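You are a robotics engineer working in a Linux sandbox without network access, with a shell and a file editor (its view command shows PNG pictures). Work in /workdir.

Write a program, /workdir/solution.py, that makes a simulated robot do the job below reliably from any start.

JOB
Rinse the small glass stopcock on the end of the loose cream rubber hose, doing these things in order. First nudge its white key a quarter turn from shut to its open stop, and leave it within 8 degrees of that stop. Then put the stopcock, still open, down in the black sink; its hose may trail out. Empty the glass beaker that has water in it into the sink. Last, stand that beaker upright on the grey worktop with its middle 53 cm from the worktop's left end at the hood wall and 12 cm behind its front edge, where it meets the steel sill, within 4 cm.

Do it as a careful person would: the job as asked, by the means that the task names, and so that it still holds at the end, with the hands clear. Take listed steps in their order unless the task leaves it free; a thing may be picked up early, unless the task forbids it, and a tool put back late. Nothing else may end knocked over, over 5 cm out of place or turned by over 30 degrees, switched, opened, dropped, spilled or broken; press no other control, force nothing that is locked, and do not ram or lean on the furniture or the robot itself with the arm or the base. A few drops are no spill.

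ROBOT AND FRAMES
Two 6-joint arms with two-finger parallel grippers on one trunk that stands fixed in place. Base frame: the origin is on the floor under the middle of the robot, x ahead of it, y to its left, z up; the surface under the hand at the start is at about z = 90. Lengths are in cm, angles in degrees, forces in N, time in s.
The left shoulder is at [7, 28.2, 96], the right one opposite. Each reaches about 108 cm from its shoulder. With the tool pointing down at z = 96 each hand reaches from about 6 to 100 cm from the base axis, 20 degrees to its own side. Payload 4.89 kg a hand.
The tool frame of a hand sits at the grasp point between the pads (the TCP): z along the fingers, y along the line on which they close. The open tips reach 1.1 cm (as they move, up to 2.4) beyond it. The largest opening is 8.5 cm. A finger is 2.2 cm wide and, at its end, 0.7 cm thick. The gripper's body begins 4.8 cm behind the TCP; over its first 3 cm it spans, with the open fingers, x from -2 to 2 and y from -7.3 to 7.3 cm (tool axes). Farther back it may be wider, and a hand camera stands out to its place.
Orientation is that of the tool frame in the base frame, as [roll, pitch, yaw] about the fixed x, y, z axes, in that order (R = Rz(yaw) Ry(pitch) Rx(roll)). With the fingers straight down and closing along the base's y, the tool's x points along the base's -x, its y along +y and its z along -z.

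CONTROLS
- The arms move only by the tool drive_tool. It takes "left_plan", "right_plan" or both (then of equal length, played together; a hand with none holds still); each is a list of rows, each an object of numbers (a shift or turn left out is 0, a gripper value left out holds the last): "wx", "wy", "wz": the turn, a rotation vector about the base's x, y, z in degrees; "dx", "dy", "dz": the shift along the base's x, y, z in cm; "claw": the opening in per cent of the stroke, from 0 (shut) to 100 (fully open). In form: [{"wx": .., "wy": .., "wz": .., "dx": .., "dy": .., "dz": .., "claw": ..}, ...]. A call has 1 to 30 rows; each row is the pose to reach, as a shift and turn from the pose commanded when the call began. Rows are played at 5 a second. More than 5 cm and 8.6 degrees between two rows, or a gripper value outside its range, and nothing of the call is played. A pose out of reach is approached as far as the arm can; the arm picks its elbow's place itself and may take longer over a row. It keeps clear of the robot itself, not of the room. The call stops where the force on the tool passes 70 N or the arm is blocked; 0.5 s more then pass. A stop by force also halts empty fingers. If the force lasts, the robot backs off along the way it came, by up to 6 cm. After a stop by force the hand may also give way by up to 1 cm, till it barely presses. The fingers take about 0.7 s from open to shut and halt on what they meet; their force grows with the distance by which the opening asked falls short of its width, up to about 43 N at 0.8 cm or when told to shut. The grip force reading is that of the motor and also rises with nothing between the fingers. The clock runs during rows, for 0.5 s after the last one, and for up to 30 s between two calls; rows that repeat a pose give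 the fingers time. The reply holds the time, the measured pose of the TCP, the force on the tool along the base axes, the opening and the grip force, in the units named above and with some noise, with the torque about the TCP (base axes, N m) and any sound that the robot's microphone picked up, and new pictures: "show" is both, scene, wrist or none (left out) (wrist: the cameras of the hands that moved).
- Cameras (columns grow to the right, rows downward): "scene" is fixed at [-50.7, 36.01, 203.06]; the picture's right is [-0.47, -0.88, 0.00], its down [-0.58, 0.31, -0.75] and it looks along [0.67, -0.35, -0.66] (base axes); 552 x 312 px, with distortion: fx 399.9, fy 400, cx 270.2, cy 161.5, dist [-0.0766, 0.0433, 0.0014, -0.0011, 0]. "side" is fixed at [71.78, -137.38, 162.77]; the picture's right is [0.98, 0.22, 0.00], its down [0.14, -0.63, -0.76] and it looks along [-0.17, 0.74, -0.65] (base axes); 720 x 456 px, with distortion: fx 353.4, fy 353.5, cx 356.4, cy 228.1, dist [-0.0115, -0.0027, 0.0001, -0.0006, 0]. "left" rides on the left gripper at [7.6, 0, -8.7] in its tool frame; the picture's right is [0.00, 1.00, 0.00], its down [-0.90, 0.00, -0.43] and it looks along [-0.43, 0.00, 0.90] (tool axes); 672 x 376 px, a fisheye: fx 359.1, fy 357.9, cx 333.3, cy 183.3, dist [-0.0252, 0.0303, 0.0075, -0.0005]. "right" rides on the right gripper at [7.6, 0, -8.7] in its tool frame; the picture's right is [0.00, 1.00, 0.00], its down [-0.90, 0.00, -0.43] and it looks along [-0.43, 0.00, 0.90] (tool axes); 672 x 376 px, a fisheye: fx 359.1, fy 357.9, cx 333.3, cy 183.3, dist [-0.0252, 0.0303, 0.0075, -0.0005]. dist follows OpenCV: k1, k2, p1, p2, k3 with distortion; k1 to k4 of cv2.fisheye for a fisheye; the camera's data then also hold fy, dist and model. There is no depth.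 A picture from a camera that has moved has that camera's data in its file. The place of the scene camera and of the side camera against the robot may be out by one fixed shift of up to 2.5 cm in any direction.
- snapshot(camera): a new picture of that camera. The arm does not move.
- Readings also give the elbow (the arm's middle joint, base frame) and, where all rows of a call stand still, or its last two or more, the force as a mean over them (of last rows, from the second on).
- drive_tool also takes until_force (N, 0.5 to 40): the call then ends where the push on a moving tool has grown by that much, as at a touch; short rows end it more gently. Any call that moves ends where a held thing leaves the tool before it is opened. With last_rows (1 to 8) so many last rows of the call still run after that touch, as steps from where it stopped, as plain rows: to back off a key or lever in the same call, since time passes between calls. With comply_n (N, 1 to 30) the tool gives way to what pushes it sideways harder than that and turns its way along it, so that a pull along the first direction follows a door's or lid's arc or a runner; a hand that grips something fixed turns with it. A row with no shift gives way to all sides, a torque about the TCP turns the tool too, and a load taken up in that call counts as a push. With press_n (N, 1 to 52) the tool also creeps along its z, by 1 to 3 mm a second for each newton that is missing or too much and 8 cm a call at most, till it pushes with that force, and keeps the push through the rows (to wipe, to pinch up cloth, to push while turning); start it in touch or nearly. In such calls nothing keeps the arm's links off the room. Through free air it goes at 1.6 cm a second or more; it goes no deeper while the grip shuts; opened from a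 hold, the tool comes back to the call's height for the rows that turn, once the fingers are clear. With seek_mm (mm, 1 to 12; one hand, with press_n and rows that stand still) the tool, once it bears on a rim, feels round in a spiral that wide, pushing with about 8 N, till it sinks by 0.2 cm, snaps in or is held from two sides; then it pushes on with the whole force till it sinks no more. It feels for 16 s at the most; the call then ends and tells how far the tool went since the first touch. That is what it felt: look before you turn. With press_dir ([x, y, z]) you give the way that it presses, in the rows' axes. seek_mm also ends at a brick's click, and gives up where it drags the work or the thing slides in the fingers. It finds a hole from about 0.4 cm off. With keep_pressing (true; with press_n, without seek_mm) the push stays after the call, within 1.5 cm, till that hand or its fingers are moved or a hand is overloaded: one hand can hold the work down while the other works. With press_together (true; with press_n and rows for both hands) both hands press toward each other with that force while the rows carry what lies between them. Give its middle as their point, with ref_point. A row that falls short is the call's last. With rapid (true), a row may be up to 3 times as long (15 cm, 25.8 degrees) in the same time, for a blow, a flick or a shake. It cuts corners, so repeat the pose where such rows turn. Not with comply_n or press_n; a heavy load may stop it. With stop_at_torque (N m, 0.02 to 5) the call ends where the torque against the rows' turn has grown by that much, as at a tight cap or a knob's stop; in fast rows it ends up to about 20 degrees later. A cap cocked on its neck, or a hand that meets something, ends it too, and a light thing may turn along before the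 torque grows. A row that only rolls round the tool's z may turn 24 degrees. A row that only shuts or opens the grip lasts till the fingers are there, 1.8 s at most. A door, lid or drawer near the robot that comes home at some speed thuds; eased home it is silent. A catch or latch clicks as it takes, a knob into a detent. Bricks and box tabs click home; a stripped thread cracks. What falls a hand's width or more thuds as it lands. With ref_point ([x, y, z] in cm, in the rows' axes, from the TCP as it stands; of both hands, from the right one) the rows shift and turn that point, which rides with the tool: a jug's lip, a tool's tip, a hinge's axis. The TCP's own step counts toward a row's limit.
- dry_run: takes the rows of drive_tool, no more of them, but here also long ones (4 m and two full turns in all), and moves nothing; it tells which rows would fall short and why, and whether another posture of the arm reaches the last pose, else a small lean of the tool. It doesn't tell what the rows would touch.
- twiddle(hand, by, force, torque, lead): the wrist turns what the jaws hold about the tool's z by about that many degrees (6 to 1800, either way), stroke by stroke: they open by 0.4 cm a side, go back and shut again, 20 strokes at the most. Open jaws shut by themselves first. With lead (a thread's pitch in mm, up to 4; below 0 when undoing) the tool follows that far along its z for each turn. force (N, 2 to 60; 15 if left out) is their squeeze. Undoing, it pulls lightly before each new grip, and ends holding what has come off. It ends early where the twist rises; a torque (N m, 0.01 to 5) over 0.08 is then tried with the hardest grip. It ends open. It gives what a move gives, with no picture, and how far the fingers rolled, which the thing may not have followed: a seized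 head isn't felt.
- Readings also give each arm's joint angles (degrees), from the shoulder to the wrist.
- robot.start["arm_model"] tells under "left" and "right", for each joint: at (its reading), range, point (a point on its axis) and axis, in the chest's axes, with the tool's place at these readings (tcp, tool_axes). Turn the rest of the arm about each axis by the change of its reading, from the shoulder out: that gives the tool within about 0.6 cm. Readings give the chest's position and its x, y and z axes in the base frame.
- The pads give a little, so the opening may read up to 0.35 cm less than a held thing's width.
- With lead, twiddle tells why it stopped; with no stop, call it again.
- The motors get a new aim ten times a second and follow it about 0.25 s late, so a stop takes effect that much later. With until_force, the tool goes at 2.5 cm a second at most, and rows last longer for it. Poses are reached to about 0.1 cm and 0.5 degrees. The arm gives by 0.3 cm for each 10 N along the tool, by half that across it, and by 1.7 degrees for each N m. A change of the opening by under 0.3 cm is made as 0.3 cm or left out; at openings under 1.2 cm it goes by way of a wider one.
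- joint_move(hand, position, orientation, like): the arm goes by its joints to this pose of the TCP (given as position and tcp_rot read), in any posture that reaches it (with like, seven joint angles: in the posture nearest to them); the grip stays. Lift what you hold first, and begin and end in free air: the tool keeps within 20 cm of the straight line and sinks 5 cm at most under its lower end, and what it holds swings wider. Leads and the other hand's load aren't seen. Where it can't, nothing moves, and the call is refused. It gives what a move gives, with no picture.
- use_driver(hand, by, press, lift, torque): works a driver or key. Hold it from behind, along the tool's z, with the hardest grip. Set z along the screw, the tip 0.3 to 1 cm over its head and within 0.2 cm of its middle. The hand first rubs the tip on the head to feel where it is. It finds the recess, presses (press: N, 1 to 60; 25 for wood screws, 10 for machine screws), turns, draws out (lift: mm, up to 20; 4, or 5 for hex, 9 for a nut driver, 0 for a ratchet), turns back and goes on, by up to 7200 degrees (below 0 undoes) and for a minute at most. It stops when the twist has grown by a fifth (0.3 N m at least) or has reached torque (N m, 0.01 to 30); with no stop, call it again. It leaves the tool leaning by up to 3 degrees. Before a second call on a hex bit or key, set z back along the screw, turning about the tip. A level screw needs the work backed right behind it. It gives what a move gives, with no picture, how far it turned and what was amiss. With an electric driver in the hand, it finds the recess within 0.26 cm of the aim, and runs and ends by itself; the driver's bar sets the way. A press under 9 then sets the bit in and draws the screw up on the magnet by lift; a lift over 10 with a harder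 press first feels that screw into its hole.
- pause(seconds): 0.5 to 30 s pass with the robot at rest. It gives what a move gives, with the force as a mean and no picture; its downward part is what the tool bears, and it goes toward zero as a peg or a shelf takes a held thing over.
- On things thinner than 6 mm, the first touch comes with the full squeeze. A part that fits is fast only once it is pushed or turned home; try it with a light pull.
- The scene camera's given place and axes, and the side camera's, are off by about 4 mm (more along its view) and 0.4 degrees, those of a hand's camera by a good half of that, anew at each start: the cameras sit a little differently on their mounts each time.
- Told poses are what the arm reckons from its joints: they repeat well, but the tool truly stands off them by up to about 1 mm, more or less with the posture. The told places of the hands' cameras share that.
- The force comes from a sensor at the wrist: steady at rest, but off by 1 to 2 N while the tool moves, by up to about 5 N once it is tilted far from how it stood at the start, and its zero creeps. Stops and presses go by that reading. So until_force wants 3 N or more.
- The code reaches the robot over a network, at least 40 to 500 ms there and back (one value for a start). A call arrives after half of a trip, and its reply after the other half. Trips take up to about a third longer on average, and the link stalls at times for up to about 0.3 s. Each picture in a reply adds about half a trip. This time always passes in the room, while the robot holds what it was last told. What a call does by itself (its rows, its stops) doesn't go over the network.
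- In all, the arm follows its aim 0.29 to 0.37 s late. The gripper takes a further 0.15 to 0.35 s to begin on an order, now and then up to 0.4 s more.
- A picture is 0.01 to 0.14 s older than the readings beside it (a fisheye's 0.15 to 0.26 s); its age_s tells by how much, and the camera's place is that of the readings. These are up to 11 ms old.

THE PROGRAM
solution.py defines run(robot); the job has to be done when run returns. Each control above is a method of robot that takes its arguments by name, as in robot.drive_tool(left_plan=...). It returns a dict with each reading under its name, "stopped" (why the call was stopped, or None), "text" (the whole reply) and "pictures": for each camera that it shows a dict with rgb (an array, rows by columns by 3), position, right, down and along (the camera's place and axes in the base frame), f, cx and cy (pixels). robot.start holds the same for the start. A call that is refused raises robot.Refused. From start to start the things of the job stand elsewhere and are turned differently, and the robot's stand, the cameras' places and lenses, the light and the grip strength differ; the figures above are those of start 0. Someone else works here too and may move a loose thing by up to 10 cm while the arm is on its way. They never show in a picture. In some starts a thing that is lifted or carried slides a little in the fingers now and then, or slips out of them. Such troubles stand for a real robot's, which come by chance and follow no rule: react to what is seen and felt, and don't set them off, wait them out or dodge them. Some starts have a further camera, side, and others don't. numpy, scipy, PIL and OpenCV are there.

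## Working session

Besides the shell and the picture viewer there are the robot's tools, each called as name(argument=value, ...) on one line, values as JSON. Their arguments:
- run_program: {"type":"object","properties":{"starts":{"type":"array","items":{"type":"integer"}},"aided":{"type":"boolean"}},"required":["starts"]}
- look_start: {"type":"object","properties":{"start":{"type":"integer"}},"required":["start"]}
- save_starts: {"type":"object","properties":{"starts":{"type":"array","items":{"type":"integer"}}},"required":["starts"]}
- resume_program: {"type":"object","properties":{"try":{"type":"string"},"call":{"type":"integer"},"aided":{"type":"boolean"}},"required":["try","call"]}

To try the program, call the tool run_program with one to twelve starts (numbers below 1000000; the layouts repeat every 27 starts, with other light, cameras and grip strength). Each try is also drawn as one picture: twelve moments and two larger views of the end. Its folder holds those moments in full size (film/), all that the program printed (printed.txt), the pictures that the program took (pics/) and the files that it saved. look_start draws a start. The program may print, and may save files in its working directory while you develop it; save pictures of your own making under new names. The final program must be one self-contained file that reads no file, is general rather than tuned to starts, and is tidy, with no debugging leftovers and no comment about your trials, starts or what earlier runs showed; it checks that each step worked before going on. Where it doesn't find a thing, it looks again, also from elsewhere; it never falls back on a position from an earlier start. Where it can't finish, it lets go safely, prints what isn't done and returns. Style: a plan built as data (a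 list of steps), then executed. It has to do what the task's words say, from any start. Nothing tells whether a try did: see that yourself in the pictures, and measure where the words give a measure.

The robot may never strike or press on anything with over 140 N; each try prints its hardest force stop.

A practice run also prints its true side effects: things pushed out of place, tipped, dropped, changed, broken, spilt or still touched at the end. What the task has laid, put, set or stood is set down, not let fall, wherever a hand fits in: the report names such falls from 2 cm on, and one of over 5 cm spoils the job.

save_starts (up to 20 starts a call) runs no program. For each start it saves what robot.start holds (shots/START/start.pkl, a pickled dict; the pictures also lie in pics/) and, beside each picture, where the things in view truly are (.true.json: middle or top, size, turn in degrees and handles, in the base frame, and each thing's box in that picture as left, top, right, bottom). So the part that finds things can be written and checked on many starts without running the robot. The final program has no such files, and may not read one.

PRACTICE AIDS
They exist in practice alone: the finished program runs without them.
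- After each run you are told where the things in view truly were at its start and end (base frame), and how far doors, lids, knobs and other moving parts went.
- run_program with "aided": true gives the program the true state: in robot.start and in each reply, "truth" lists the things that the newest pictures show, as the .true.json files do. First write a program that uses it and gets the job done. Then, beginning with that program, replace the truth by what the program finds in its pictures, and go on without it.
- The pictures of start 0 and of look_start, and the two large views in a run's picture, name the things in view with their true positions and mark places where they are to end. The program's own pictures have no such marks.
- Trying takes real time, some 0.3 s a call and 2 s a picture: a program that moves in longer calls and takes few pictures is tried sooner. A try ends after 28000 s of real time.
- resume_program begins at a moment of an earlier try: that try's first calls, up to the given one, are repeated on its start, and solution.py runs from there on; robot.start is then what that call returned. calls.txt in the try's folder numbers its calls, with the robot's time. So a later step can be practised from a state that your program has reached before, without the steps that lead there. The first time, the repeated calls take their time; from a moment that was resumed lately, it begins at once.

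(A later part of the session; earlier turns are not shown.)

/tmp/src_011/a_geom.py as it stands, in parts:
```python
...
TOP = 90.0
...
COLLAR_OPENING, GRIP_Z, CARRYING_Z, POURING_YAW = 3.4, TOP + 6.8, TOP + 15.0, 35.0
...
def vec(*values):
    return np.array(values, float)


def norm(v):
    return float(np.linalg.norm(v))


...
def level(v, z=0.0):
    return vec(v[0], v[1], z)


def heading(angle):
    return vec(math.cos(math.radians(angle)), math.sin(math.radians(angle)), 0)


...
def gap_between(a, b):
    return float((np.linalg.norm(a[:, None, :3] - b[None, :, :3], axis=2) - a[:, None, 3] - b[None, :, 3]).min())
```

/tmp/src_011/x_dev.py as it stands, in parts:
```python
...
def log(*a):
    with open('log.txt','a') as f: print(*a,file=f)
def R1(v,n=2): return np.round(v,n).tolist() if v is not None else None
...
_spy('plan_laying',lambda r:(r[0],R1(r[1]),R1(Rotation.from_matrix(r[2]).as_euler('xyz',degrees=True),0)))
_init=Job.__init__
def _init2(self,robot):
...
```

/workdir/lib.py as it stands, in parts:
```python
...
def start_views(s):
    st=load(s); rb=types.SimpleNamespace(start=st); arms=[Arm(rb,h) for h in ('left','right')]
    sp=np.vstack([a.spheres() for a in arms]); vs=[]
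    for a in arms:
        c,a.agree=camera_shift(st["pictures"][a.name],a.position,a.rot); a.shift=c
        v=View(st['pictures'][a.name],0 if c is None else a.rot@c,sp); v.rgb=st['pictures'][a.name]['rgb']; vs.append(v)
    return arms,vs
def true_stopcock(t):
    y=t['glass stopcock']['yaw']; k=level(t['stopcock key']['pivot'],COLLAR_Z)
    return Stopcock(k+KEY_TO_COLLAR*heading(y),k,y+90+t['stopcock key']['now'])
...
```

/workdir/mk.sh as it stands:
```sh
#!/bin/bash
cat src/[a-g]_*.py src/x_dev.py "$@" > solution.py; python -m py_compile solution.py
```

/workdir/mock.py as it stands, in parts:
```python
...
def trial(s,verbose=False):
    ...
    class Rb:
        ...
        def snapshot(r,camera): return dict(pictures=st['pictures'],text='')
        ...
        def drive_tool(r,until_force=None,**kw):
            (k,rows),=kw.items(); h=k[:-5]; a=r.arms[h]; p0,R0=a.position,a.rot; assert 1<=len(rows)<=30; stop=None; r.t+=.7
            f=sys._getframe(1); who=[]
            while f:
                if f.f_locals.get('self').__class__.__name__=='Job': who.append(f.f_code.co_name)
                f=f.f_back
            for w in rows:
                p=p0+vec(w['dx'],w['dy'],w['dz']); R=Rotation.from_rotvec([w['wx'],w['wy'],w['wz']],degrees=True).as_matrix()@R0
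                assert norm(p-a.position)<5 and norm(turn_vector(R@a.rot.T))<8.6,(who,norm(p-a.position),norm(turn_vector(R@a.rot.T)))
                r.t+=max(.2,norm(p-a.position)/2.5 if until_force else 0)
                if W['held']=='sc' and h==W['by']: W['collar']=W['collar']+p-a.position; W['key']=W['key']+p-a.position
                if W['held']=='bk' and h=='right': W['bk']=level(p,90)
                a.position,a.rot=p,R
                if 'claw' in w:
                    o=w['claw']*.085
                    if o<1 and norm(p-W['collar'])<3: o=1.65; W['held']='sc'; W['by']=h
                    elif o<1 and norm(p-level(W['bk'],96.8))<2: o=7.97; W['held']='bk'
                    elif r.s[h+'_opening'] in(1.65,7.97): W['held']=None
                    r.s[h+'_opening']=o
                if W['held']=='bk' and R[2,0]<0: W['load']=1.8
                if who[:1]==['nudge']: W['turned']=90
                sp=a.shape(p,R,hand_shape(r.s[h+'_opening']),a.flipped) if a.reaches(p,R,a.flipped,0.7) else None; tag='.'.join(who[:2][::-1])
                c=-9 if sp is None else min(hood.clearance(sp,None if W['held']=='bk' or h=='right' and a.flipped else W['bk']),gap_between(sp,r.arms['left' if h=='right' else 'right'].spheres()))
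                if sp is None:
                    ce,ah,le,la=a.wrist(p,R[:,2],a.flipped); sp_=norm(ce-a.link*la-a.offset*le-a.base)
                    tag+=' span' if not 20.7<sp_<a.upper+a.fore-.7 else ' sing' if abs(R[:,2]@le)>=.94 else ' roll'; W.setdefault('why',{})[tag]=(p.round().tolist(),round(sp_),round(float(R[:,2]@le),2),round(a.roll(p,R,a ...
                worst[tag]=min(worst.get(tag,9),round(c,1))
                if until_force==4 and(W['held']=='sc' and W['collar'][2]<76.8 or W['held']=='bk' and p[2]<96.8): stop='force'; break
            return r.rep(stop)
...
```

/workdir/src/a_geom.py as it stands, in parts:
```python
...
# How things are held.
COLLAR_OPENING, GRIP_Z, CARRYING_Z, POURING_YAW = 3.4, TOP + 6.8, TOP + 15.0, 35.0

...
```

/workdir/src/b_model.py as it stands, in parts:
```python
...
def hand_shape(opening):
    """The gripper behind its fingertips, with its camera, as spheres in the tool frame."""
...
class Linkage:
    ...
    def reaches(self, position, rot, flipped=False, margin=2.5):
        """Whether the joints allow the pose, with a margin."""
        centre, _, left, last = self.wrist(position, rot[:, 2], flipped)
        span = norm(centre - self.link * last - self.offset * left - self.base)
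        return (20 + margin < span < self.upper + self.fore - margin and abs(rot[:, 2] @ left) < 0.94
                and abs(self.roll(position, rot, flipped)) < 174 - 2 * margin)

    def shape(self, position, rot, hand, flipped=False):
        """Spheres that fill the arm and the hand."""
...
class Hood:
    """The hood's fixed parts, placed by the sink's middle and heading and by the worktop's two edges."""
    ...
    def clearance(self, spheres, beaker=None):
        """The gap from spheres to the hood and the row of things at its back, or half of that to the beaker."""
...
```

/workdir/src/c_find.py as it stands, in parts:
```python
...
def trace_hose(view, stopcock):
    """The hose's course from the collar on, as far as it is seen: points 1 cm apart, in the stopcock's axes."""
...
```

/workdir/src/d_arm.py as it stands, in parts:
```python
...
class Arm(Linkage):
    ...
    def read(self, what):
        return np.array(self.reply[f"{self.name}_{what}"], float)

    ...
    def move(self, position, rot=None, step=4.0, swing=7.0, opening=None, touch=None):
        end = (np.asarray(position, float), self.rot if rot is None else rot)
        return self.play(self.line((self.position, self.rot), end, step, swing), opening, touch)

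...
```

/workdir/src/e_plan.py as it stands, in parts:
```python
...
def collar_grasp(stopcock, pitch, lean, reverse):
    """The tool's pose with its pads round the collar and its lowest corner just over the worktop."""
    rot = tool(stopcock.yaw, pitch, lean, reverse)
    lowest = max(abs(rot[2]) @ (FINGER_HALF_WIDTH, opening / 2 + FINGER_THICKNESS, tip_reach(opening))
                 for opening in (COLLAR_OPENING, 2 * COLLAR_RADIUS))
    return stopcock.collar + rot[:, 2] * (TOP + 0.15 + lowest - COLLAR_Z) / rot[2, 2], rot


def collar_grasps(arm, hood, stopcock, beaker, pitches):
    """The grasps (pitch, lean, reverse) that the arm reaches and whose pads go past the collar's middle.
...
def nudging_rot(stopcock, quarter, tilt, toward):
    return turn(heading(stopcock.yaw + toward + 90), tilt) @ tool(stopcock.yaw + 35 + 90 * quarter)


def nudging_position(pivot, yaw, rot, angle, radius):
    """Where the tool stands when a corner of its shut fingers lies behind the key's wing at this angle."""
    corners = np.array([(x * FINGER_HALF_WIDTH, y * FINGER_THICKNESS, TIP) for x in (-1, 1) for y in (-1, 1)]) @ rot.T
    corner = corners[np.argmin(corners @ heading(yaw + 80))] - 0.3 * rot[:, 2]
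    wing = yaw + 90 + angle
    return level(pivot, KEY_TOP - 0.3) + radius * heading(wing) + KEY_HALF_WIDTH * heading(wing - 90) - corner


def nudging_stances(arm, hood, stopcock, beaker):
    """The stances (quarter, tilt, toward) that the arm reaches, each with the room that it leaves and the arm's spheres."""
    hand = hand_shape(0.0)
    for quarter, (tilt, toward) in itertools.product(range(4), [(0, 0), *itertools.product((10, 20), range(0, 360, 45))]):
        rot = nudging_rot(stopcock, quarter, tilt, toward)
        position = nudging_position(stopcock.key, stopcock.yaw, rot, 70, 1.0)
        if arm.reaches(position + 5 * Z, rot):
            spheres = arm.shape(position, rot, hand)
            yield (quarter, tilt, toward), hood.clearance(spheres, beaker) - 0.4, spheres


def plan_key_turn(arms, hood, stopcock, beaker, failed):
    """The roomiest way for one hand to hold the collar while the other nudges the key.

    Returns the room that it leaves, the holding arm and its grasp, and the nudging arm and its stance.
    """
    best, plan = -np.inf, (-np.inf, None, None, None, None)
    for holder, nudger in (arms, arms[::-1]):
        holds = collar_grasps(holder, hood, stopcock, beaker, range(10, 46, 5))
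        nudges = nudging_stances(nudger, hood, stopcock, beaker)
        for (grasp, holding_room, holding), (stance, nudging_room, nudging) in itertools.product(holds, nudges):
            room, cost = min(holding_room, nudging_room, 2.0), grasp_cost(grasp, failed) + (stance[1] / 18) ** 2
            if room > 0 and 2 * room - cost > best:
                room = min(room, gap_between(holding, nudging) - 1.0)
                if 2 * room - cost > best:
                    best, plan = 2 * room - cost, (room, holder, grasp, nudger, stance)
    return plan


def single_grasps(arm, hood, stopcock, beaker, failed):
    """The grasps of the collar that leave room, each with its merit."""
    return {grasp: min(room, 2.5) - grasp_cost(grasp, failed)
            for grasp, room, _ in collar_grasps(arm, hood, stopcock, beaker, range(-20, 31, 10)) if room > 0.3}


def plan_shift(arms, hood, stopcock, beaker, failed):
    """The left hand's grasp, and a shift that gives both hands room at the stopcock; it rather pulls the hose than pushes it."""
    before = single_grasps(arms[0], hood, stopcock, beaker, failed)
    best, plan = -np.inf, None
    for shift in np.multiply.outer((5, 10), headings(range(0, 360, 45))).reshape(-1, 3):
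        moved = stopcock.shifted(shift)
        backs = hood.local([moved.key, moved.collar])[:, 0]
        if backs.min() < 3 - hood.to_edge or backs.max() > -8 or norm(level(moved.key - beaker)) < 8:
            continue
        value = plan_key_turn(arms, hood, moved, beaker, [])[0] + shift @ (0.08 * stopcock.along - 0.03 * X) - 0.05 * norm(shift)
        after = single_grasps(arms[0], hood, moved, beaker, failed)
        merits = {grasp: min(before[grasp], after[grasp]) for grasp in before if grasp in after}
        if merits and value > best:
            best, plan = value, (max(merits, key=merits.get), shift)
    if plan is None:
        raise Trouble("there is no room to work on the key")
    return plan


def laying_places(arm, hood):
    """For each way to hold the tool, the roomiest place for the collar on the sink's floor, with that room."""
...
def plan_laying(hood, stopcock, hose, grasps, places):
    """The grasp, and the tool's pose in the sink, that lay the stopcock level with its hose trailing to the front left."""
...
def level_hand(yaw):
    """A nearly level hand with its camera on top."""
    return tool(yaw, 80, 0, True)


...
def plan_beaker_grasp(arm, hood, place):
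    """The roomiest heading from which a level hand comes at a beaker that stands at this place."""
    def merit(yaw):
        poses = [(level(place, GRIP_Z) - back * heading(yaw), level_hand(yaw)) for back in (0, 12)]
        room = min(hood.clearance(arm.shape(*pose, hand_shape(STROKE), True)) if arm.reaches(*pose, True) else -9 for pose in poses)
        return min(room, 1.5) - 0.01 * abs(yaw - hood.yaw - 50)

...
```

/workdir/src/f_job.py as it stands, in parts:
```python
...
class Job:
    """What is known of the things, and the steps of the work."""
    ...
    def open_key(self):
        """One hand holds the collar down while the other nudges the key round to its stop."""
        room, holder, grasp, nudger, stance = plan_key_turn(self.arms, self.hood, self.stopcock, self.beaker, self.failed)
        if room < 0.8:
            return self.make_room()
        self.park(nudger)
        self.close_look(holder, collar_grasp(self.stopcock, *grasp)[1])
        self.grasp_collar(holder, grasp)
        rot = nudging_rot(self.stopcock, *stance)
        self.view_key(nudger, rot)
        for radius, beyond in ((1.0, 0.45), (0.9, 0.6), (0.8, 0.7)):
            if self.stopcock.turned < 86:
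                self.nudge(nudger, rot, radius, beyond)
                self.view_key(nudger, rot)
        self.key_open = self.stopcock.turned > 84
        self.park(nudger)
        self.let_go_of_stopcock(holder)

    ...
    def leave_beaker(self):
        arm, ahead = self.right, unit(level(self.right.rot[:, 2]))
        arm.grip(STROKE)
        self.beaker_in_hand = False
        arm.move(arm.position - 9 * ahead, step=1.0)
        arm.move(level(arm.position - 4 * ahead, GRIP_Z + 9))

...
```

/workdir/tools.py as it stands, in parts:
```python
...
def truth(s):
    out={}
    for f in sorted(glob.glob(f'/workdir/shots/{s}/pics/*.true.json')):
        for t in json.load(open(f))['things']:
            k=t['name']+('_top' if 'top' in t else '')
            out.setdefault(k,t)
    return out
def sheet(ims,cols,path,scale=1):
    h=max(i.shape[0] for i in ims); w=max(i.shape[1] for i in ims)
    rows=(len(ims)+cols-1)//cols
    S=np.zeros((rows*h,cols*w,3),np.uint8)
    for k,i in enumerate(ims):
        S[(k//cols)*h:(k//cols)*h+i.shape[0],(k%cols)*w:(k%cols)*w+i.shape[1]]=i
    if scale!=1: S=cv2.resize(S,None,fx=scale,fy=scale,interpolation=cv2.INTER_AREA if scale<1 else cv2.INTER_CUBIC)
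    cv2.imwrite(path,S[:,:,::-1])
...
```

View /workdir/v/a.png

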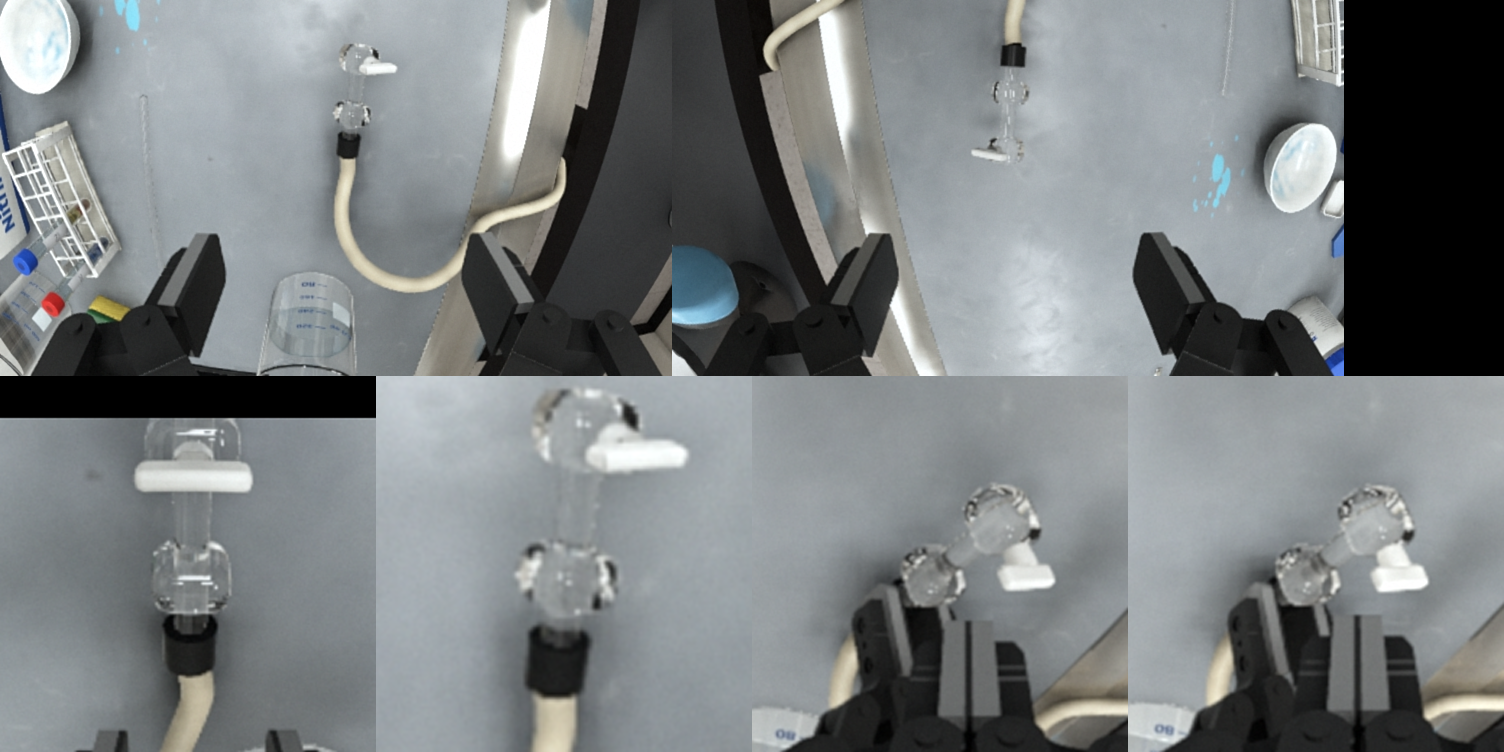

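```bash
cd /workdir && python - <<'E'
from lib import *
import lib
print(truth(19)['spare hose'])
def stances(arm,hood,stopcock,beaker):
    hand = hand_shape(0.0)
    for quarter, (tilt, toward) in itertools.product(range(4), [(0, 0), *itertools.product((10, 20), range(0, 360, 45)),*itertools.product((30,),(0,45,315))]):
        rot = nudging_rot(stopcock, quarter, tilt, toward)
        position = nudging_position(stopcock.key, stopcock.yaw, rot, 70, 1.0)
        if arm.reaches(position + 5 * Z, rot):
            spheres = arm.shape(position, rot, hand)
            yield (quarter, tilt, toward), hood.clearance(spheres, beaker) - 0.4, spheres
for s in (0,18,19,16,1,25,7):
    arms,vs=start_views(s); t=truth(s); T=true_stopcock(t); hood=Hood(vec(*t['cup sink_top']['top']),0,33,15); b=level(t['tall beaker']['centre'],90)
    out=[]
    for holder,nudger in (arms,arms[::-1]):
        H=[h for h in collar_grasps(holder,hood,T,b,range(-5,46,5)) if h[1]>.2]; N=[n for n in stances(nudger,hood,T,b) if n[1]>.2]
        for h in H:
            best=max(((min(h[1],n[1],gap_between(h[2],n[2])-1,2.0),-n[0][1],n[0]) for n in N),default=None)
            if best: out.append((round(best[0],1),holder.name[0],h[0],best[2]))
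    print(s,sorted(out,reverse=True)[:4])
E
```

```text
{'name': 'spare hose', 'centre': [46.6, -0.2, 94.1], 'corners': [[58.7, -1.4, 91.1], [58.9, 4.5, 95.2], [29.5, 1.6, 90.5], [34.9, -4.5, 90.5]], 'top_z': 99.5, 'box': [63, 32, 129, 251]}
0 [(0.5, 'r', (5, -20, False), (3, 30, 315)), (0.5, 'r', (0, -20, False), (1, 30, 315)), (0.5, 'l', (5, -20, False), (3, 30, 315)), (0.5, 'l', (0, -20, False), (1, 30, 315))]
18 [(1.3, 'r', (20, 10, True), (2, 30, 45)), (1.3, 'l', (20, 10, True), (2, 30, 45)), (1.2, 'r', (25, -10, True), (2, 30, 0)), (1.2, 'l', (25, -10, True), (2, 30, 0))]
19 [(0.9, 'l', (5, -20, False), (3, 30, 0)), (0.6, 'l', (10, -20, False), (1, 20, 315)), (0.5, 'l', (15, -20, False), (3, 20, 0)), (0.5, 'l', (0, -20, False), (1, 30, 315))]
16 [(1.3, 'r', (35, -10, True), (2, 20, 45)), (1.3, 'r', (15, -20, False), (2, 30, 45)), (1.3, 'l', (35, -10, True), (2, 20, 45)), (1.3, 'l', (15, -20, False), (2, 30, 45))]
1 [(2.0, 'l', (5, 20, True), (0, 30, 45)), (1.9, 'l', (10, 20, True), (0, 30, 45)), (1.5, 'l', (15, 20, True), (1, 30, 45)), (1.3, 'l', (0, 20, True), (0, 30, 45))]
25 [(2.0, 'r', (15, -20, False), (3, 30, 315)), (2.0, 'r', (10, -20, False), (1, 30, 315)), (2.0, 'l', (15, -20, False), (3, 30, 315)), (2.0, 'l', (10, -20, False), (1, 30, 315))]
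7 [(1.8, 'r', (15, 20, False), (3, 30, 0)), (1.8, 'l', (15, 20, False), (3, 30, 0)), (1.6, 'r', (45, 10, True), (1, 10, 315)), (1.6, 'r', (45, 10, False), (1, 10, 315))]
```

```bash
cd /workdir && cat > summ.py <<'E'
import sys,re,glob,numpy as np
for f in sorted(glob.glob(f'/workdir/runs/{sys.argv[1]}*/log.txt')):
    L=open(f).read().splitlines(); s=int(re.search(r'start(\d+)',f)[1])
    keys=[float(re.search(r'\] (-?[\d.]+) yaw',l)[1]) for l in L if 'view_key TRUE' in l]
    bk=[eval(re.search(r'bk (\[.*\])',l)[1]) for l in L if ' bk [' in l]; bks=[b for i,b in enumerate(bk) if i==0 or np.hypot(*np.subtract(b,bk[i-1])[:2])>.5]
    kp=[eval(re.search(r'key (\[.*?\])',l)[1]) for l in L if 'TRUE key' in l]; kps=[b for i,b in enumerate(kp) if i==0 or np.hypot(*np.subtract(b,kp[i-1])[:2])>1]
    F=max((np.linalg.norm(eval(re.search(r'F (\[.*?\])',l)[1])),l.split()[2]) for l in L if ' F [' in l)
    snd=[l.split()[2]+':'+l[l.find('sound'):][:60] for l in L if re.search('sound|hear|microph',l)]
    put=[re.search(r'\[.*?\]',l)[0].split()[-1][:-1] for l in L if 'put_beaker_down' in l and 'stopped' in l]
    lay=[re.search(r'\[.*?\]',l)[0].split()[-1][:-1] for l in L if 'lay_stopcock' in l and 'stopped' in l]
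    plan=[l.split('plan_key_turn ')[1].replace("'",'').replace(' ','') for l in L if 'plan_key_turn' in l][-1:]
    o=[l.split(' o ')[1].split()[0] for l in L if 'take_beaker' in l and ' o ' in l][-1:]
    print(s,s%27,*plan,'keys',*keys,'| F',round(F[0],1),F[1].split('.')[-1],'| lay',*lay,'put',*put,'o',*o,'| bk',bks[1:-1] or '','sc',kps[1:-1] or '',*snd)
E
python summ.py 012; grep -c . runs/012_start140/log.txt; grep -i "sound\|thud" -r runs/012_start140/calls.txt | head -3; head -c 600 runs/012_start140/calls.txt
```

```text
138 3 (2.0,right,(30,0,False),(2,10,0)) keys 0.0 90.0 | F 9.8 empty_beaker | lay 78.42 put 96.83 o 7.95 | bk  sc 
139 4 (2.0,left,(25,-10,False),(2,10,0)) keys 0.0 90.0 | F 5.0 take_beaker | lay 79.1 put 96.83 o 7.87 | bk  sc 
140 5 (2.0,right,(30,0,False),(2,10,45)) keys 0.0 90.0 | F 4.8 take_beaker | lay 78.38 put 99.79 96.79 o 7.79 | bk [[44.8, -3.0, 95.6]] sc 
142 7 (1.34,left,(40,10,False),(1,0,0)) keys 0.0 90.0 | F 4.2 empty_beaker | lay 78.67 put 96.88 o 7.76 | bk  sc 
143 8 (1.93,left,(15,20,True),(2,20,45)) keys 0.0 90.0 | F 5.2 take_beaker | lay 78.62 put 96.81 o 7.96 | bk  sc 
147 12 (1.9,left,(25,10,False),(2,10,0)) keys 0.0 71.5 90.0 | F 8.2 empty_beaker | lay 78.53 put 99.23 o 8.01 | bk  sc 
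148 13 (1.92,left,(15,20,True),(2,20,45)) keys 0.0 90.0 | F 6.7 empty_beaker | lay 79.23 put 98.57 o 7.76 | bk  sc 
149 14 (2.0,left,(30,0,False),(2,10,0)) keys 0.0 90.0 | F 6.8 empty_beaker | lay 78.5 put 96.8 o 7.73 | bk  sc 
151 16 (2.0,left,(30,0,False),(2,10,0)) keys 0.0 90.0 | F 5.5 take_beaker | lay 78.26 put 97.0 o 7.95 | bk  sc [[40.0, 2.7, 92.2]]
152 17 (1.97,right,(30,0,False),(2,10,315)) keys 0.0 90.0 | F 4.3 nudge | lay 78.31 put 96.95 o 7.96 | bk  sc 
154 19 (1.47,left,(10,20,True),(2,20,45)) keys 0.0 0.0 0.0 0.0 0.0 0.0 0.0 0.0 0.0 0.0 0.0 0.0 | F 3.4 nudge | lay put o | bk  sc [[50.4, -15.5, 93.2], [48.9, -15.1, 93.1], [47.4, -14.6, 93.1], [48.4, -14.8, 93.2], [46.9, -14.2, 93.2]]
156 21 (2.0,right,(30,0,False),(2,10,0)) keys 0.0 90.0 | F 7.6 take_beaker | lay 78.36 put 97.24 o 7.85 | bk  sc 
141
1 2.0 s drive_tool
2 3.3 s pause
3 3.5 s snapshot
4 5.9 s drive_tool
5 7.1 s pause
6 7.4 s snapshot
7 9.8 s drive_tool
8 11.0 s pause
9 11.2 s snapshot
10 14.9 s drive_tool
11 19.4 s drive_tool
12 20.7 s pause
13 20.9 s snapshot
14 23.9 s drive_tool
15 25.1 s pause
16 25.3 s snapshot
17 28.4 s drive_tool
18 29.8 s drive_tool
19 33.1 s drive_tool
20 34.4 s pause
21 34.6 s snapshot
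22 37.0 s drive_tool
23 39.3 s drive_tool
24 42.9 s drive_tool
25 45.8 s drive_tool
26 46.9 s drive_tool
27 47.9 s drive_tool
28 49.0 s drive_tool
29 50.2 s pause
30 50.5 s snapshot
31 54.2 s drive_tool
32 55.9 s driv
```

```bash
cd /workdir && grep -v "travel\|camera_shift" runs/012_start140/log.txt | sed -n '/take_beaker/,$p' | cut -c1-135 | head -48; ls runs/012_start140/film | head -20
```

```text
c63 t140.2 empty_beaker.take_beaker r [50.02, -29.84, 118.02] F [-1.2, -2.8, 1.7] o 0.0 
c65 snap 11 left empty_beaker.take_beaker TRUE key [71.5, 35.1, 77.0] 90.0 yaw -29.0 tilt 102 bk [55.6, 13.9, 95.6]
    find_beaker ([55.3, 14.0], 0.82)
c68 snap 12 right empty_beaker.take_beaker TRUE key [71.5, 35.1, 77.0] 90.0 yaw -29.0 tilt 102 bk [55.6, 13.9, 95.6]
    find_beaker ([55.34, 13.92], 0.92)
c71 snap 13 right empty_beaker.take_beaker TRUE key [71.5, 35.1, 77.0] 90.0 yaw -29.0 tilt 102 bk [55.6, 13.9, 95.6]
    find_beaker ([55.3, 14.36], 0.93)
c74 snap 14 right empty_beaker.take_beaker TRUE key [71.5, 35.1, 77.0] 90.0 yaw -29.0 tilt 102 bk [55.6, 13.9, 95.6]
    find_beaker ([55.3, 14.28], 0.93)
c75 t154.8 empty_beaker.take_beaker r [51.42, 9.62, 96.79] F [-3.6, -2.0, 1.6] o 8.51 
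c76 t158.7 empty_beaker.take_beaker r [55.33, 14.27, 96.75] F [-3.7, -2.2, 1.6] o 8.51 
c77 t160.8 empty_beaker.take_beaker r [55.28, 14.26, 96.79] F [-2.8, -3.3, 2.0] o 7.92 
c78 t162.9 empty_beaker.take_beaker r [55.29, 14.27, 98.25] F [-3.1, -2.0, -2.0] o 7.88 
c79 t166.0 empty_beaker.take_beaker r [55.31, 14.29, 105.01] F [-3.3, -1.7, -2.0] o 7.76 
c80 t169.9 empty_beaker r [70.62, 33.14, 105.02] F [-3.1, -2.5, -2.0] o 7.72 
c81 t171.6 empty_beaker r [70.62, 33.13, 105.01] F [-3.0, -2.4, -2.2] o 7.72 
c82 t177.0 empty_beaker r [71.5, 31.99, 104.97] F [-2.4, -2.6, -1.7] o 7.72 
c83 t182.3 empty_beaker r [69.59, 34.65, 104.97] F [-2.6, -3.2, 0.3] o 7.72 
c84 t184.1 empty_beaker r [68.75, 35.83, 104.99] F [-2.6, -3.5, 0.2] o 7.72 
c85 t187.9 empty_beaker r [68.75, 35.83, 104.97] F [-2.7, -3.4, 0.1] o 7.72 
c86 t193.2 empty_beaker r [71.34, 32.22, 104.93] F [-2.2, -2.9, 0.6] o 7.72 
c87 t194.9 empty_beaker r [70.66, 33.15, 104.99] F [-2.5, -3.4, -0.4] o 7.72 
c88 t196.6 empty_beaker r [70.67, 33.15, 104.98] F [-2.5, -3.3, -0.3] o 7.72 
c89 t201.9 stand_beaker.put_beaker_down r [47.33, 0.65, 104.98] F [-3.3, -1.9, -0.4] o 7.72 
c90 t203.2 stand_beaker.put_beaker_down r [46.95, 0.01, 104.97] F [-2.9, -0.9, 0.3] o 7.72 
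c91 t208.1 stand_beaker.put_beaker_down r [46.95, 0.02, 99.79] F [-2.9, -1.7, 2.3] o 7.72 stopped in row 21 (right hand): the force on 
c92 t209.5 put_beaker_down.leave_beaker r [46.94, 0.02, 99.78] F [-2.9, -1.7, 1.2] o 8.51 
c93 t212.9 put_beaker_down.leave_beaker r [41.17, -6.87, 99.75] F [-2.5, -0.9, 1.5] o 8.51 
c94 t214.1 put_beaker_down.leave_beaker r [38.59, -10.01, 105.76] F [-3.5, -1.1, 0.8] o 8.51 
c96 snap 15 right stand_beaker TRUE key [71.5, 35.1, 77.0] 90.0 yaw -29.0 tilt 102 bk [44.8, -3.0, 95.6]
c98 snap 16 left stand_beaker TRUE key [71.5, 35.1, 77.0] 90.0 yaw -29.0 tilt 102 bk [44.8, -3.0, 95.6]
    find_beaker ([44.7, -2.89], 0.53)
c99 t219.8 stand_beaker r [38.56, -10.01, 117.83] F [-2.8, -1.6, 1.1] o 8.51 
c101 snap 17 left stand_beaker.take_beaker TRUE key [71.5, 35.1, 77.0] 90.0 yaw -29.0 tilt 102 bk [44.8, -3.0, 95.6]
    find_beaker ([44.94, -2.93], 0.66)
c104 snap 18 right stand_beaker.take_beaker TRUE key [71.5, 35.1, 77.0] 90.0 yaw -29.0 tilt 102 bk [44.8, -3.0, 95.6]
    find_beaker ([44.74, -2.81], 0.67)
c107 snap 19 right stand_beaker.take_beaker TRUE key [71.5, 35.1, 77.0] 90.0 yaw -29.0 tilt 102 bk [44.8, -3.0, 95.6]
    find_beaker ([44.74, -2.77], 0.75)
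c110 snap 20 right stand_beaker.take_beaker TRUE key [71.5, 35.1, 77.0] 90.0 yaw -29.0 tilt 102 bk [44.8, -3.0, 95.6]
    find_beaker ([44.62, -2.65], 0.77)
c111 t233.2 stand_beaker.take_beaker r [40.72, -7.32, 96.76] F [-3.2, -2.2, 1.4] o 8.51 
c112 t237.1 stand_beaker.take_beaker r [44.59, -2.67, 96.79] F [-3.4, -2.1, 0.7] o 8.51 
c113 t239.2 stand_beaker.take_beaker r [44.57, -2.68, 96.8] F [-3.0, -2.1, 0.9] o 7.79 
c114 t241.3 stand_beaker.take_beaker r [44.59, -2.67, 98.33] F [-2.8, -1.8, -0.8] o 7.79 
c115 t243.6 stand_beaker.take_beaker r [44.55, -2.6, 104.97] F [-2.9, -1.4, 0.0] o 7.79 
c116 t244.9 stand_beaker.put_beaker_down r [46.85, 0.02, 105.01] F [-3.0, -2.7, -0.1] o 7.79 
c117 t250.1 stand_beaker.put_beaker_down r [46.9, 0.05, 98.87] F [-3.5, -1.7, -0.2] o 7.79 
00_0s.png
01_19s.png
02_33s.png
03_54s.png
04_78s.png
05_101s.png
06_117s.png
07_140s.png
08_170s.png
09_208s.png
10_232s.png
11_265s.png
```

```bash
cd /workdir && python - <<'E'
from tools import *
ims=[cv2.imread(f'runs/012_start140/film/{n}.png')[:,:,::-1] for n in ('08_170s','09_208s')]
print(ims[0].shape); sheet(ims,2,'v/a.png')
E
grep "put_beaker_down r\|beaker.*take_beaker r" runs/012_start140/log.txt | tail -3 | cut -c1-140; grep "put_beaker_down r" runs/012_start14[78]/log.txt | cut -c1-140; grep "stand_beaker TRUE" runs/012_start14[78]/log.txt | cut -c1-190
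```

```text
(400, 640, 3)
c116 t244.9 stand_beaker.put_beaker_down r [46.85, 0.02, 105.01] F [-3.0, -2.7, -0.1] o 7.79 
c117 t250.1 stand_beaker.put_beaker_down r [46.9, 0.05, 98.87] F [-3.5, -1.7, -0.2] o 7.79 
c118 t252.7 stand_beaker.put_beaker_down r [46.88, 0.05, 96.79] F [-2.7, -2.2, 2.3] o 7.79 stopped in row 9 (right hand): the force on the t
runs/012_start147/log.txt:c97 t192.8 stand_beaker.put_beaker_down r [47.09, 0.15, 105.02] F [-1.3, -5.6, -1.8] o 7.76 
runs/012_start147/log.txt:c98 t193.7 stand_beaker.put_beaker_down r [46.69, -0.47, 105.08] F [-1.6, -5.8, -2.0] o 7.76 
runs/012_start147/log.txt:c99 t199.0 stand_beaker.put_beaker_down r [46.72, -0.44, 99.23] F [-1.4, -6.0, 0.7] o 7.76 stopped in row 22 (righ
runs/012_start148/log.txt:c88 t202.1 stand_beaker.put_beaker_down r [52.02, -0.04, 105.07] F [2.6, -2.5, -2.7] o 7.72 
runs/012_start148/log.txt:c89 t207.5 stand_beaker.put_beaker_down r [52.02, -0.04, 98.86] F [1.9, -2.5, -2.3] o 7.72 
runs/012_start148/log.txt:c90 t209.0 stand_beaker.put_beaker_down r [52.04, -0.02, 98.57] F [2.3, -2.6, -1.6] o 7.72 stopped in row 3 (right
runs/012_start147/log.txt:c104 snap 16 right stand_beaker TRUE key [75.5, 35.2, 76.7] 90.0 yaw -30.0 tilt 90 bk [46.6, -0.5, 95.6]
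runs/012_start147/log.txt:c106 snap 17 left stand_beaker TRUE key [75.5, 35.2, 76.7] 90.0 yaw -30.0 tilt 90 bk [46.6, -0.5, 95.6]
runs/012_start148/log.txt:c95 snap 15 right stand_beaker TRUE key [76.4, 45.1, 77.7] 90.0 yaw 59.0 tilt 53 bk [52.2, 0.1, 95.6]
runs/012_start148/log.txt:c97 snap 16 left stand_beaker TRUE key [76.4, 45.1, 77.7] 90.0 yaw 59.0 tilt 53 bk [52.2, 0.1, 95.6]
```

View /workdir/v/a.png

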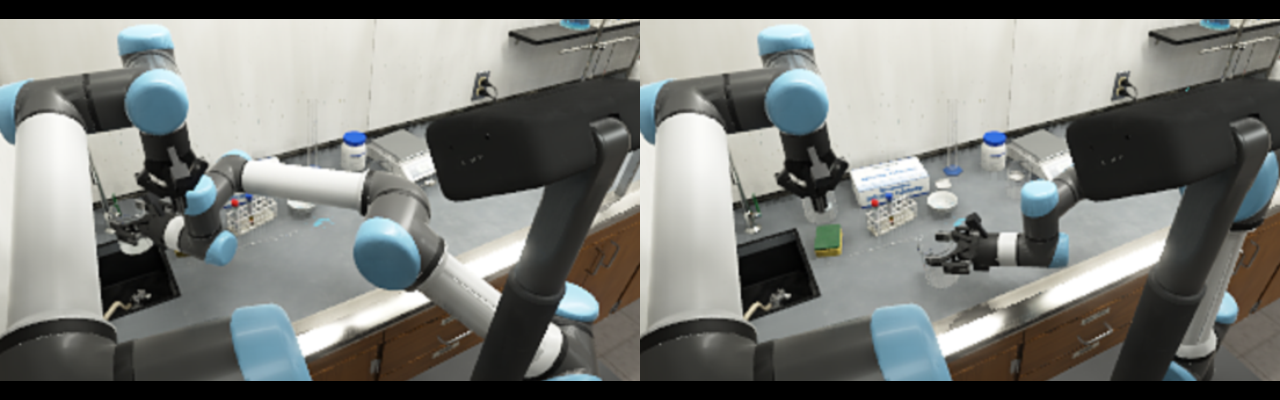

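```bash
cd /workdir && cat > ed.py <<'E'
def sub(f,a,b):
    f='/workdir/'+(f if '.' in f else __import__('glob').glob(f'src/{f}_*.py',root_dir='/workdir')[0])
    s=open(f).read(); assert s.count(a)==1,(f,a,s.count(a)); open(f,'w').write(s.replace(a,b))
def between(f,a,b,new):
    f='/workdir/'+__import__('glob').glob(f'src/{f}_*.py',root_dir='/workdir')[0]
    s=open(f).read(); i=s.index(a); j=s.index(b,i) if b else len(s); open(f,'w').write(s[:i]+new+s[j:])
E
python - <<'E'
from ed import *
sub('a','3.4, TOP + 6.8, TOP + 15.0','3.4, TOP + 5.8, TOP + 14.5')
sub('e','return stopcock.collar + rot[:, 2] *','return stopcock.collar - 0.2 * stopcock.along + rot[:, 2] *')
sub('e','''    for quarter, (tilt, toward) in itertools.product(range(4), [(0, 0), *itertools.product((10, 20), range(0, 360, 45))]):
''','''    tilts = [(0, 0), *itertools.product((10, 20), range(0, 360, 45)), *itertools.product((30,), (-45, 0, 45))]
    for quarter, (tilt, toward) in itertools.product(range(4), tilts):
''')
sub('e','range(10, 46, 5))','range(5, 46, 5))')
sub('e','''            if room > 0 and 2 * room - cost > best:
                room = min(room, gap_between(holding, nudging) - 1.0)
                if 2 * room - cost > best:
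                    best, plan = 2 * room - cost, (room, holder, grasp, nudger, stance)''','''            if merit(room) - cost > best:
                room = min(room, gap_between(holding, nudging) - 1.0)
                if merit(room) - cost > best:
                    best, plan = merit(room) - cost, (room, holder, grasp, nudger, stance)''')
sub('e','''    best, plan = -np.inf, (-np.inf, None, None, None, None)
''','''    def merit(room):
        return 3 * math.log(room) if room > 0 else -np.inf

    best, plan = -np.inf, (0.0, None, None, None, None)
''')
sub('e','shift @ (0.08 * stopcock.along - 0.03 * X) - 0.05 * norm(shift)','0.08 * shift @ stopcock.along - 0.05 * norm(shift)')
sub('e','range(-20, 31, 10)','range(-10, 31, 10)')
sub('f','if room < 0.8:','if room < 0.35:')
sub('f','''        arm.move(arm.position - 9 * ahead, step=1.0)
''','''        if arm.position[2] > GRIP_Z + 0.5:
            arm.move(level(arm.position, GRIP_Z), step=0.5, touch=5)
        arm.move(arm.position - 9 * ahead, step=1.0)
''')
sub('mock.py',"norm(p-level(W['bk'],96.8))<2","norm(p-level(W['bk'],GRIP_Z))<2")
sub('mock.py',"p[2]<96.8)","p[2]<GRIP_Z)")
sub('src/x_dev.py',"_init=Job.__init__",'''def _held(job,arm,name):
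    rb=arm.robot
    if not isinstance(rb,Spy) or not rb.start.get('truth'): return
    rb.known.pop(name,None); rb.snapshot(camera=arm.name); t=rb.known.get(name)
    if t: log('    HELD',name,R1((vec(*t['centre'])-arm.position)@arm.rot,1),'tilt',t.get('tilt'),'yaw',t.get('yaw'))
_cb=Job.check_beaker
def _cb2(self):
    _held(self,self.right,'tall beaker'); _cb(self)
Job.check_beaker=_cb2
_init=Job.__init__''')
E
./mk.sh && python - <<'E'
from lib import *
for s in range(27):
    arms,vs=start_views(s); t=truth(s); T=true_stopcock(t); hood=Hood(vec(*t['cup sink_top']['top']),0,33,15); b=level(t['tall beaker']['centre'],90)
    r=plan_key_turn(arms,hood,T,b,[]); o=[s,round(r[0],1),r[1] and r[1].name[0],r[2],r[4]]
    if r[0]<.9:
        g,sh=plan_shift(arms,hood,T,b,[]); o+=['shift',g,sh.round().tolist()]
    G=single_grasps(arms[0],hood,T,b,[]); hose=trace_hose(vs[1],true_stopcock(t))
    g,p,R=plan_laying(hood,T,hose,G,laying_places(arms[0],hood)); pos,rot=collar_grasp(T,*g)
    print(*o,'| lay',len(G),g,round(G[g],1),round(plan_beaker_grasp(arms[1],hood,b)),round(min(hood.clearance(arms[1].shape(level(b,GRIP_Z)-k*heading(50),level_hand(50),hand_shape(8.5),True)) for k in (0,12)),1),sep=' ',end=';' if s%2==0 else '\n')
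E
```

```text
0 0.5 l (15, -20, True) (1, 30, -45) shift (-10, -10, True) [-7.0, -7.0, 0.0] | lay 14 (0, -10, True) 0.8 50 1.5;1 1.0 l (15, 20, True) (2, 10, 90) | lay 28 (-10, 0, False) 2.0 50 1.5
2 2.0 r (30, 0, False) (2, 10, 0) | lay 42 (0, 10, True) 2.3 50 1.5;3 2.0 r (30, 0, False) (2, 10, 0) | lay 23 (0, 10, True) 2.3 50 1.5
4 2.0 l (25, -10, False) (2, 10, 0) | lay 42 (20, -10, True) 2.0 50 1.5;5 2.0 r (30, 0, False) (2, 10, 0) | lay 40 (0, 0, True) 2.5 50 1.5
6 2.0 r (30, 0, False) (2, 10, 0) | lay 28 (0, 10, True) 2.3 50 1.5;7 1.6 l (40, 10, False) (1, 10, 0) | lay 18 (0, 20, True) 1.0 50 1.5
8 2.0 l (15, 20, True) (2, 20, 45) | lay 24 (10, 10, True) 2.2 50 1.5;9 2.0 l (30, 0, False) (2, 10, 0) | lay 40 (0, 10, False) 2.3 50 1.5
10 2.0 l (35, 0, False) (2, 20, 270) | lay 42 (0, 10, True) 2.3 50 1.5;11 2.0 l (30, 0, False) (2, 10, 0) | lay 22 (0, 10, False) 2.3 50 1.5
12 2.0 l (25, 10, False) (2, 10, 0) | lay 38 (0, 10, False) 2.1 50 1.5;13 2.0 l (15, 20, True) (2, 20, 45) | lay 34 (20, 0, True) 2.2 50 1.5
14 2.0 l (30, 0, False) (2, 10, 0) | lay 22 (10, 10, False) 2.2 50 1.5;15 1.8 r (15, -20, False) (1, 20, 315) | lay 20 (0, 0, True) 2.5 50 1.5
16 1.1 l (35, -10, True) (2, 10, 0) | lay 15 (20, -10, True) 0.4 50 1.5;17 1.9 r (30, 0, False) (2, 10, 315) | lay 42 (0, 10, True) 2.3 50 1.5
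18 1.2 l (5, -10, False) (0, 30, 0) | lay 22 (20, 0, True) 1.4 50 1.5;19 0.6 l (10, -20, False) (1, 20, 0) shift (-10, -10, True) [-0.0, -10.0, 0.0] | lay 16 (0, -10, True) 1.0 50 1.5
20 2.0 l (30, 0, False) (2, 10, 0) | lay 41 (0, 10, True) 2.3 50 1.5;21 2.0 r (30, 0, False) (2, 10, 0) | lay 40 (0, 10, True) 2.3 50 1.5
22 2.0 l (30, 0, False) (2, 10, 0) | lay 42 (0, 10, True) 2.3 50 1.5;23 2.0 l (30, 0, False) (2, 10, 315) | lay 42 (0, 10, True) 2.3 50 1.5
24 2.0 r (30, 0, False) (2, 10, 0) | lay 34 (0, 10, True) 2.3 50 1.5;25 1.2 l (20, -10, False) (2, 10, 0) | lay 33 (10, -10, True) 2.1 50 1.5
26 2.0 l (30, 0, False) (2, 10, 0) | lay 42 (10, 0, True) 2.4 50 1.5;
```

```bash
cd /workdir; (for a in "0 18 19 16 1 25" "22 23 24 11 7 4"; do python mock.py $a > /tmp/mock_${a%% *}.txt 2>&1 & done; wait); cat /tmp/mock_{0,22}.txt | grep -v "^Done" | cut -c1-150
```

```text
0 t 171 cpu 4 {'park.travel': 0.7, 'open_key.grasp_collar': 0.7, 'view_key.travel': 0.5, 'open_key.let_go_of_stopcock': 0.7, 'lay_stopcock.carry': 0.5
Could not yet nudge the key to its open stop: there is no free way for the right hand.
Could not yet nudge the key to its open stop: there is no free way for the right hand.
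Could not yet nudge the key to its open stop: there is no free way for the right hand.
Could not yet nudge the key to its open stop: there is no free way for the right hand.
Could not yet nudge the key to its open stop: there is no free way for the right hand.
Could not yet nudge the key to its open stop: there is no free way for the right hand.
Could not yet nudge the key to its open stop: there is no free way for the right hand.
Not done: nudge the key to its open stop; put the stopcock down in the sink; empty the beaker into the sink; stand the beaker at its place.
18 t 92 cpu 14 {} 
19 t 170 cpu 3 {'open_key.grasp_collar': 0.6, 'open_key.let_go_of_stopcock': 0.6, 'empty_beaker': 0.4} 
16 t 167 cpu 3 {'grasp_collar.travel': 0.9, 'lay_stopcock.grasp_collar': 0.9, 'lay_stopcock.carry': 0.9, 'empty_beaker': 0.8} 
1 t 171 cpu 4 {'empty_beaker': 0.4} 
25 t 175 cpu 4 {'empty_beaker': 0.4} 
22 t 183 cpu 4 {'empty_beaker': 0.4} 
23 t 177 cpu 4 {'empty_beaker': 0.8} 
24 t 173 cpu 4 {'empty_beaker': 0.4} 
11 t 165 cpu 4 {} 
7 t 180 cpu 3 {'empty_beaker': 0.8} 
4 t 176 cpu 4 {'empty_beaker': 0.4} 
```

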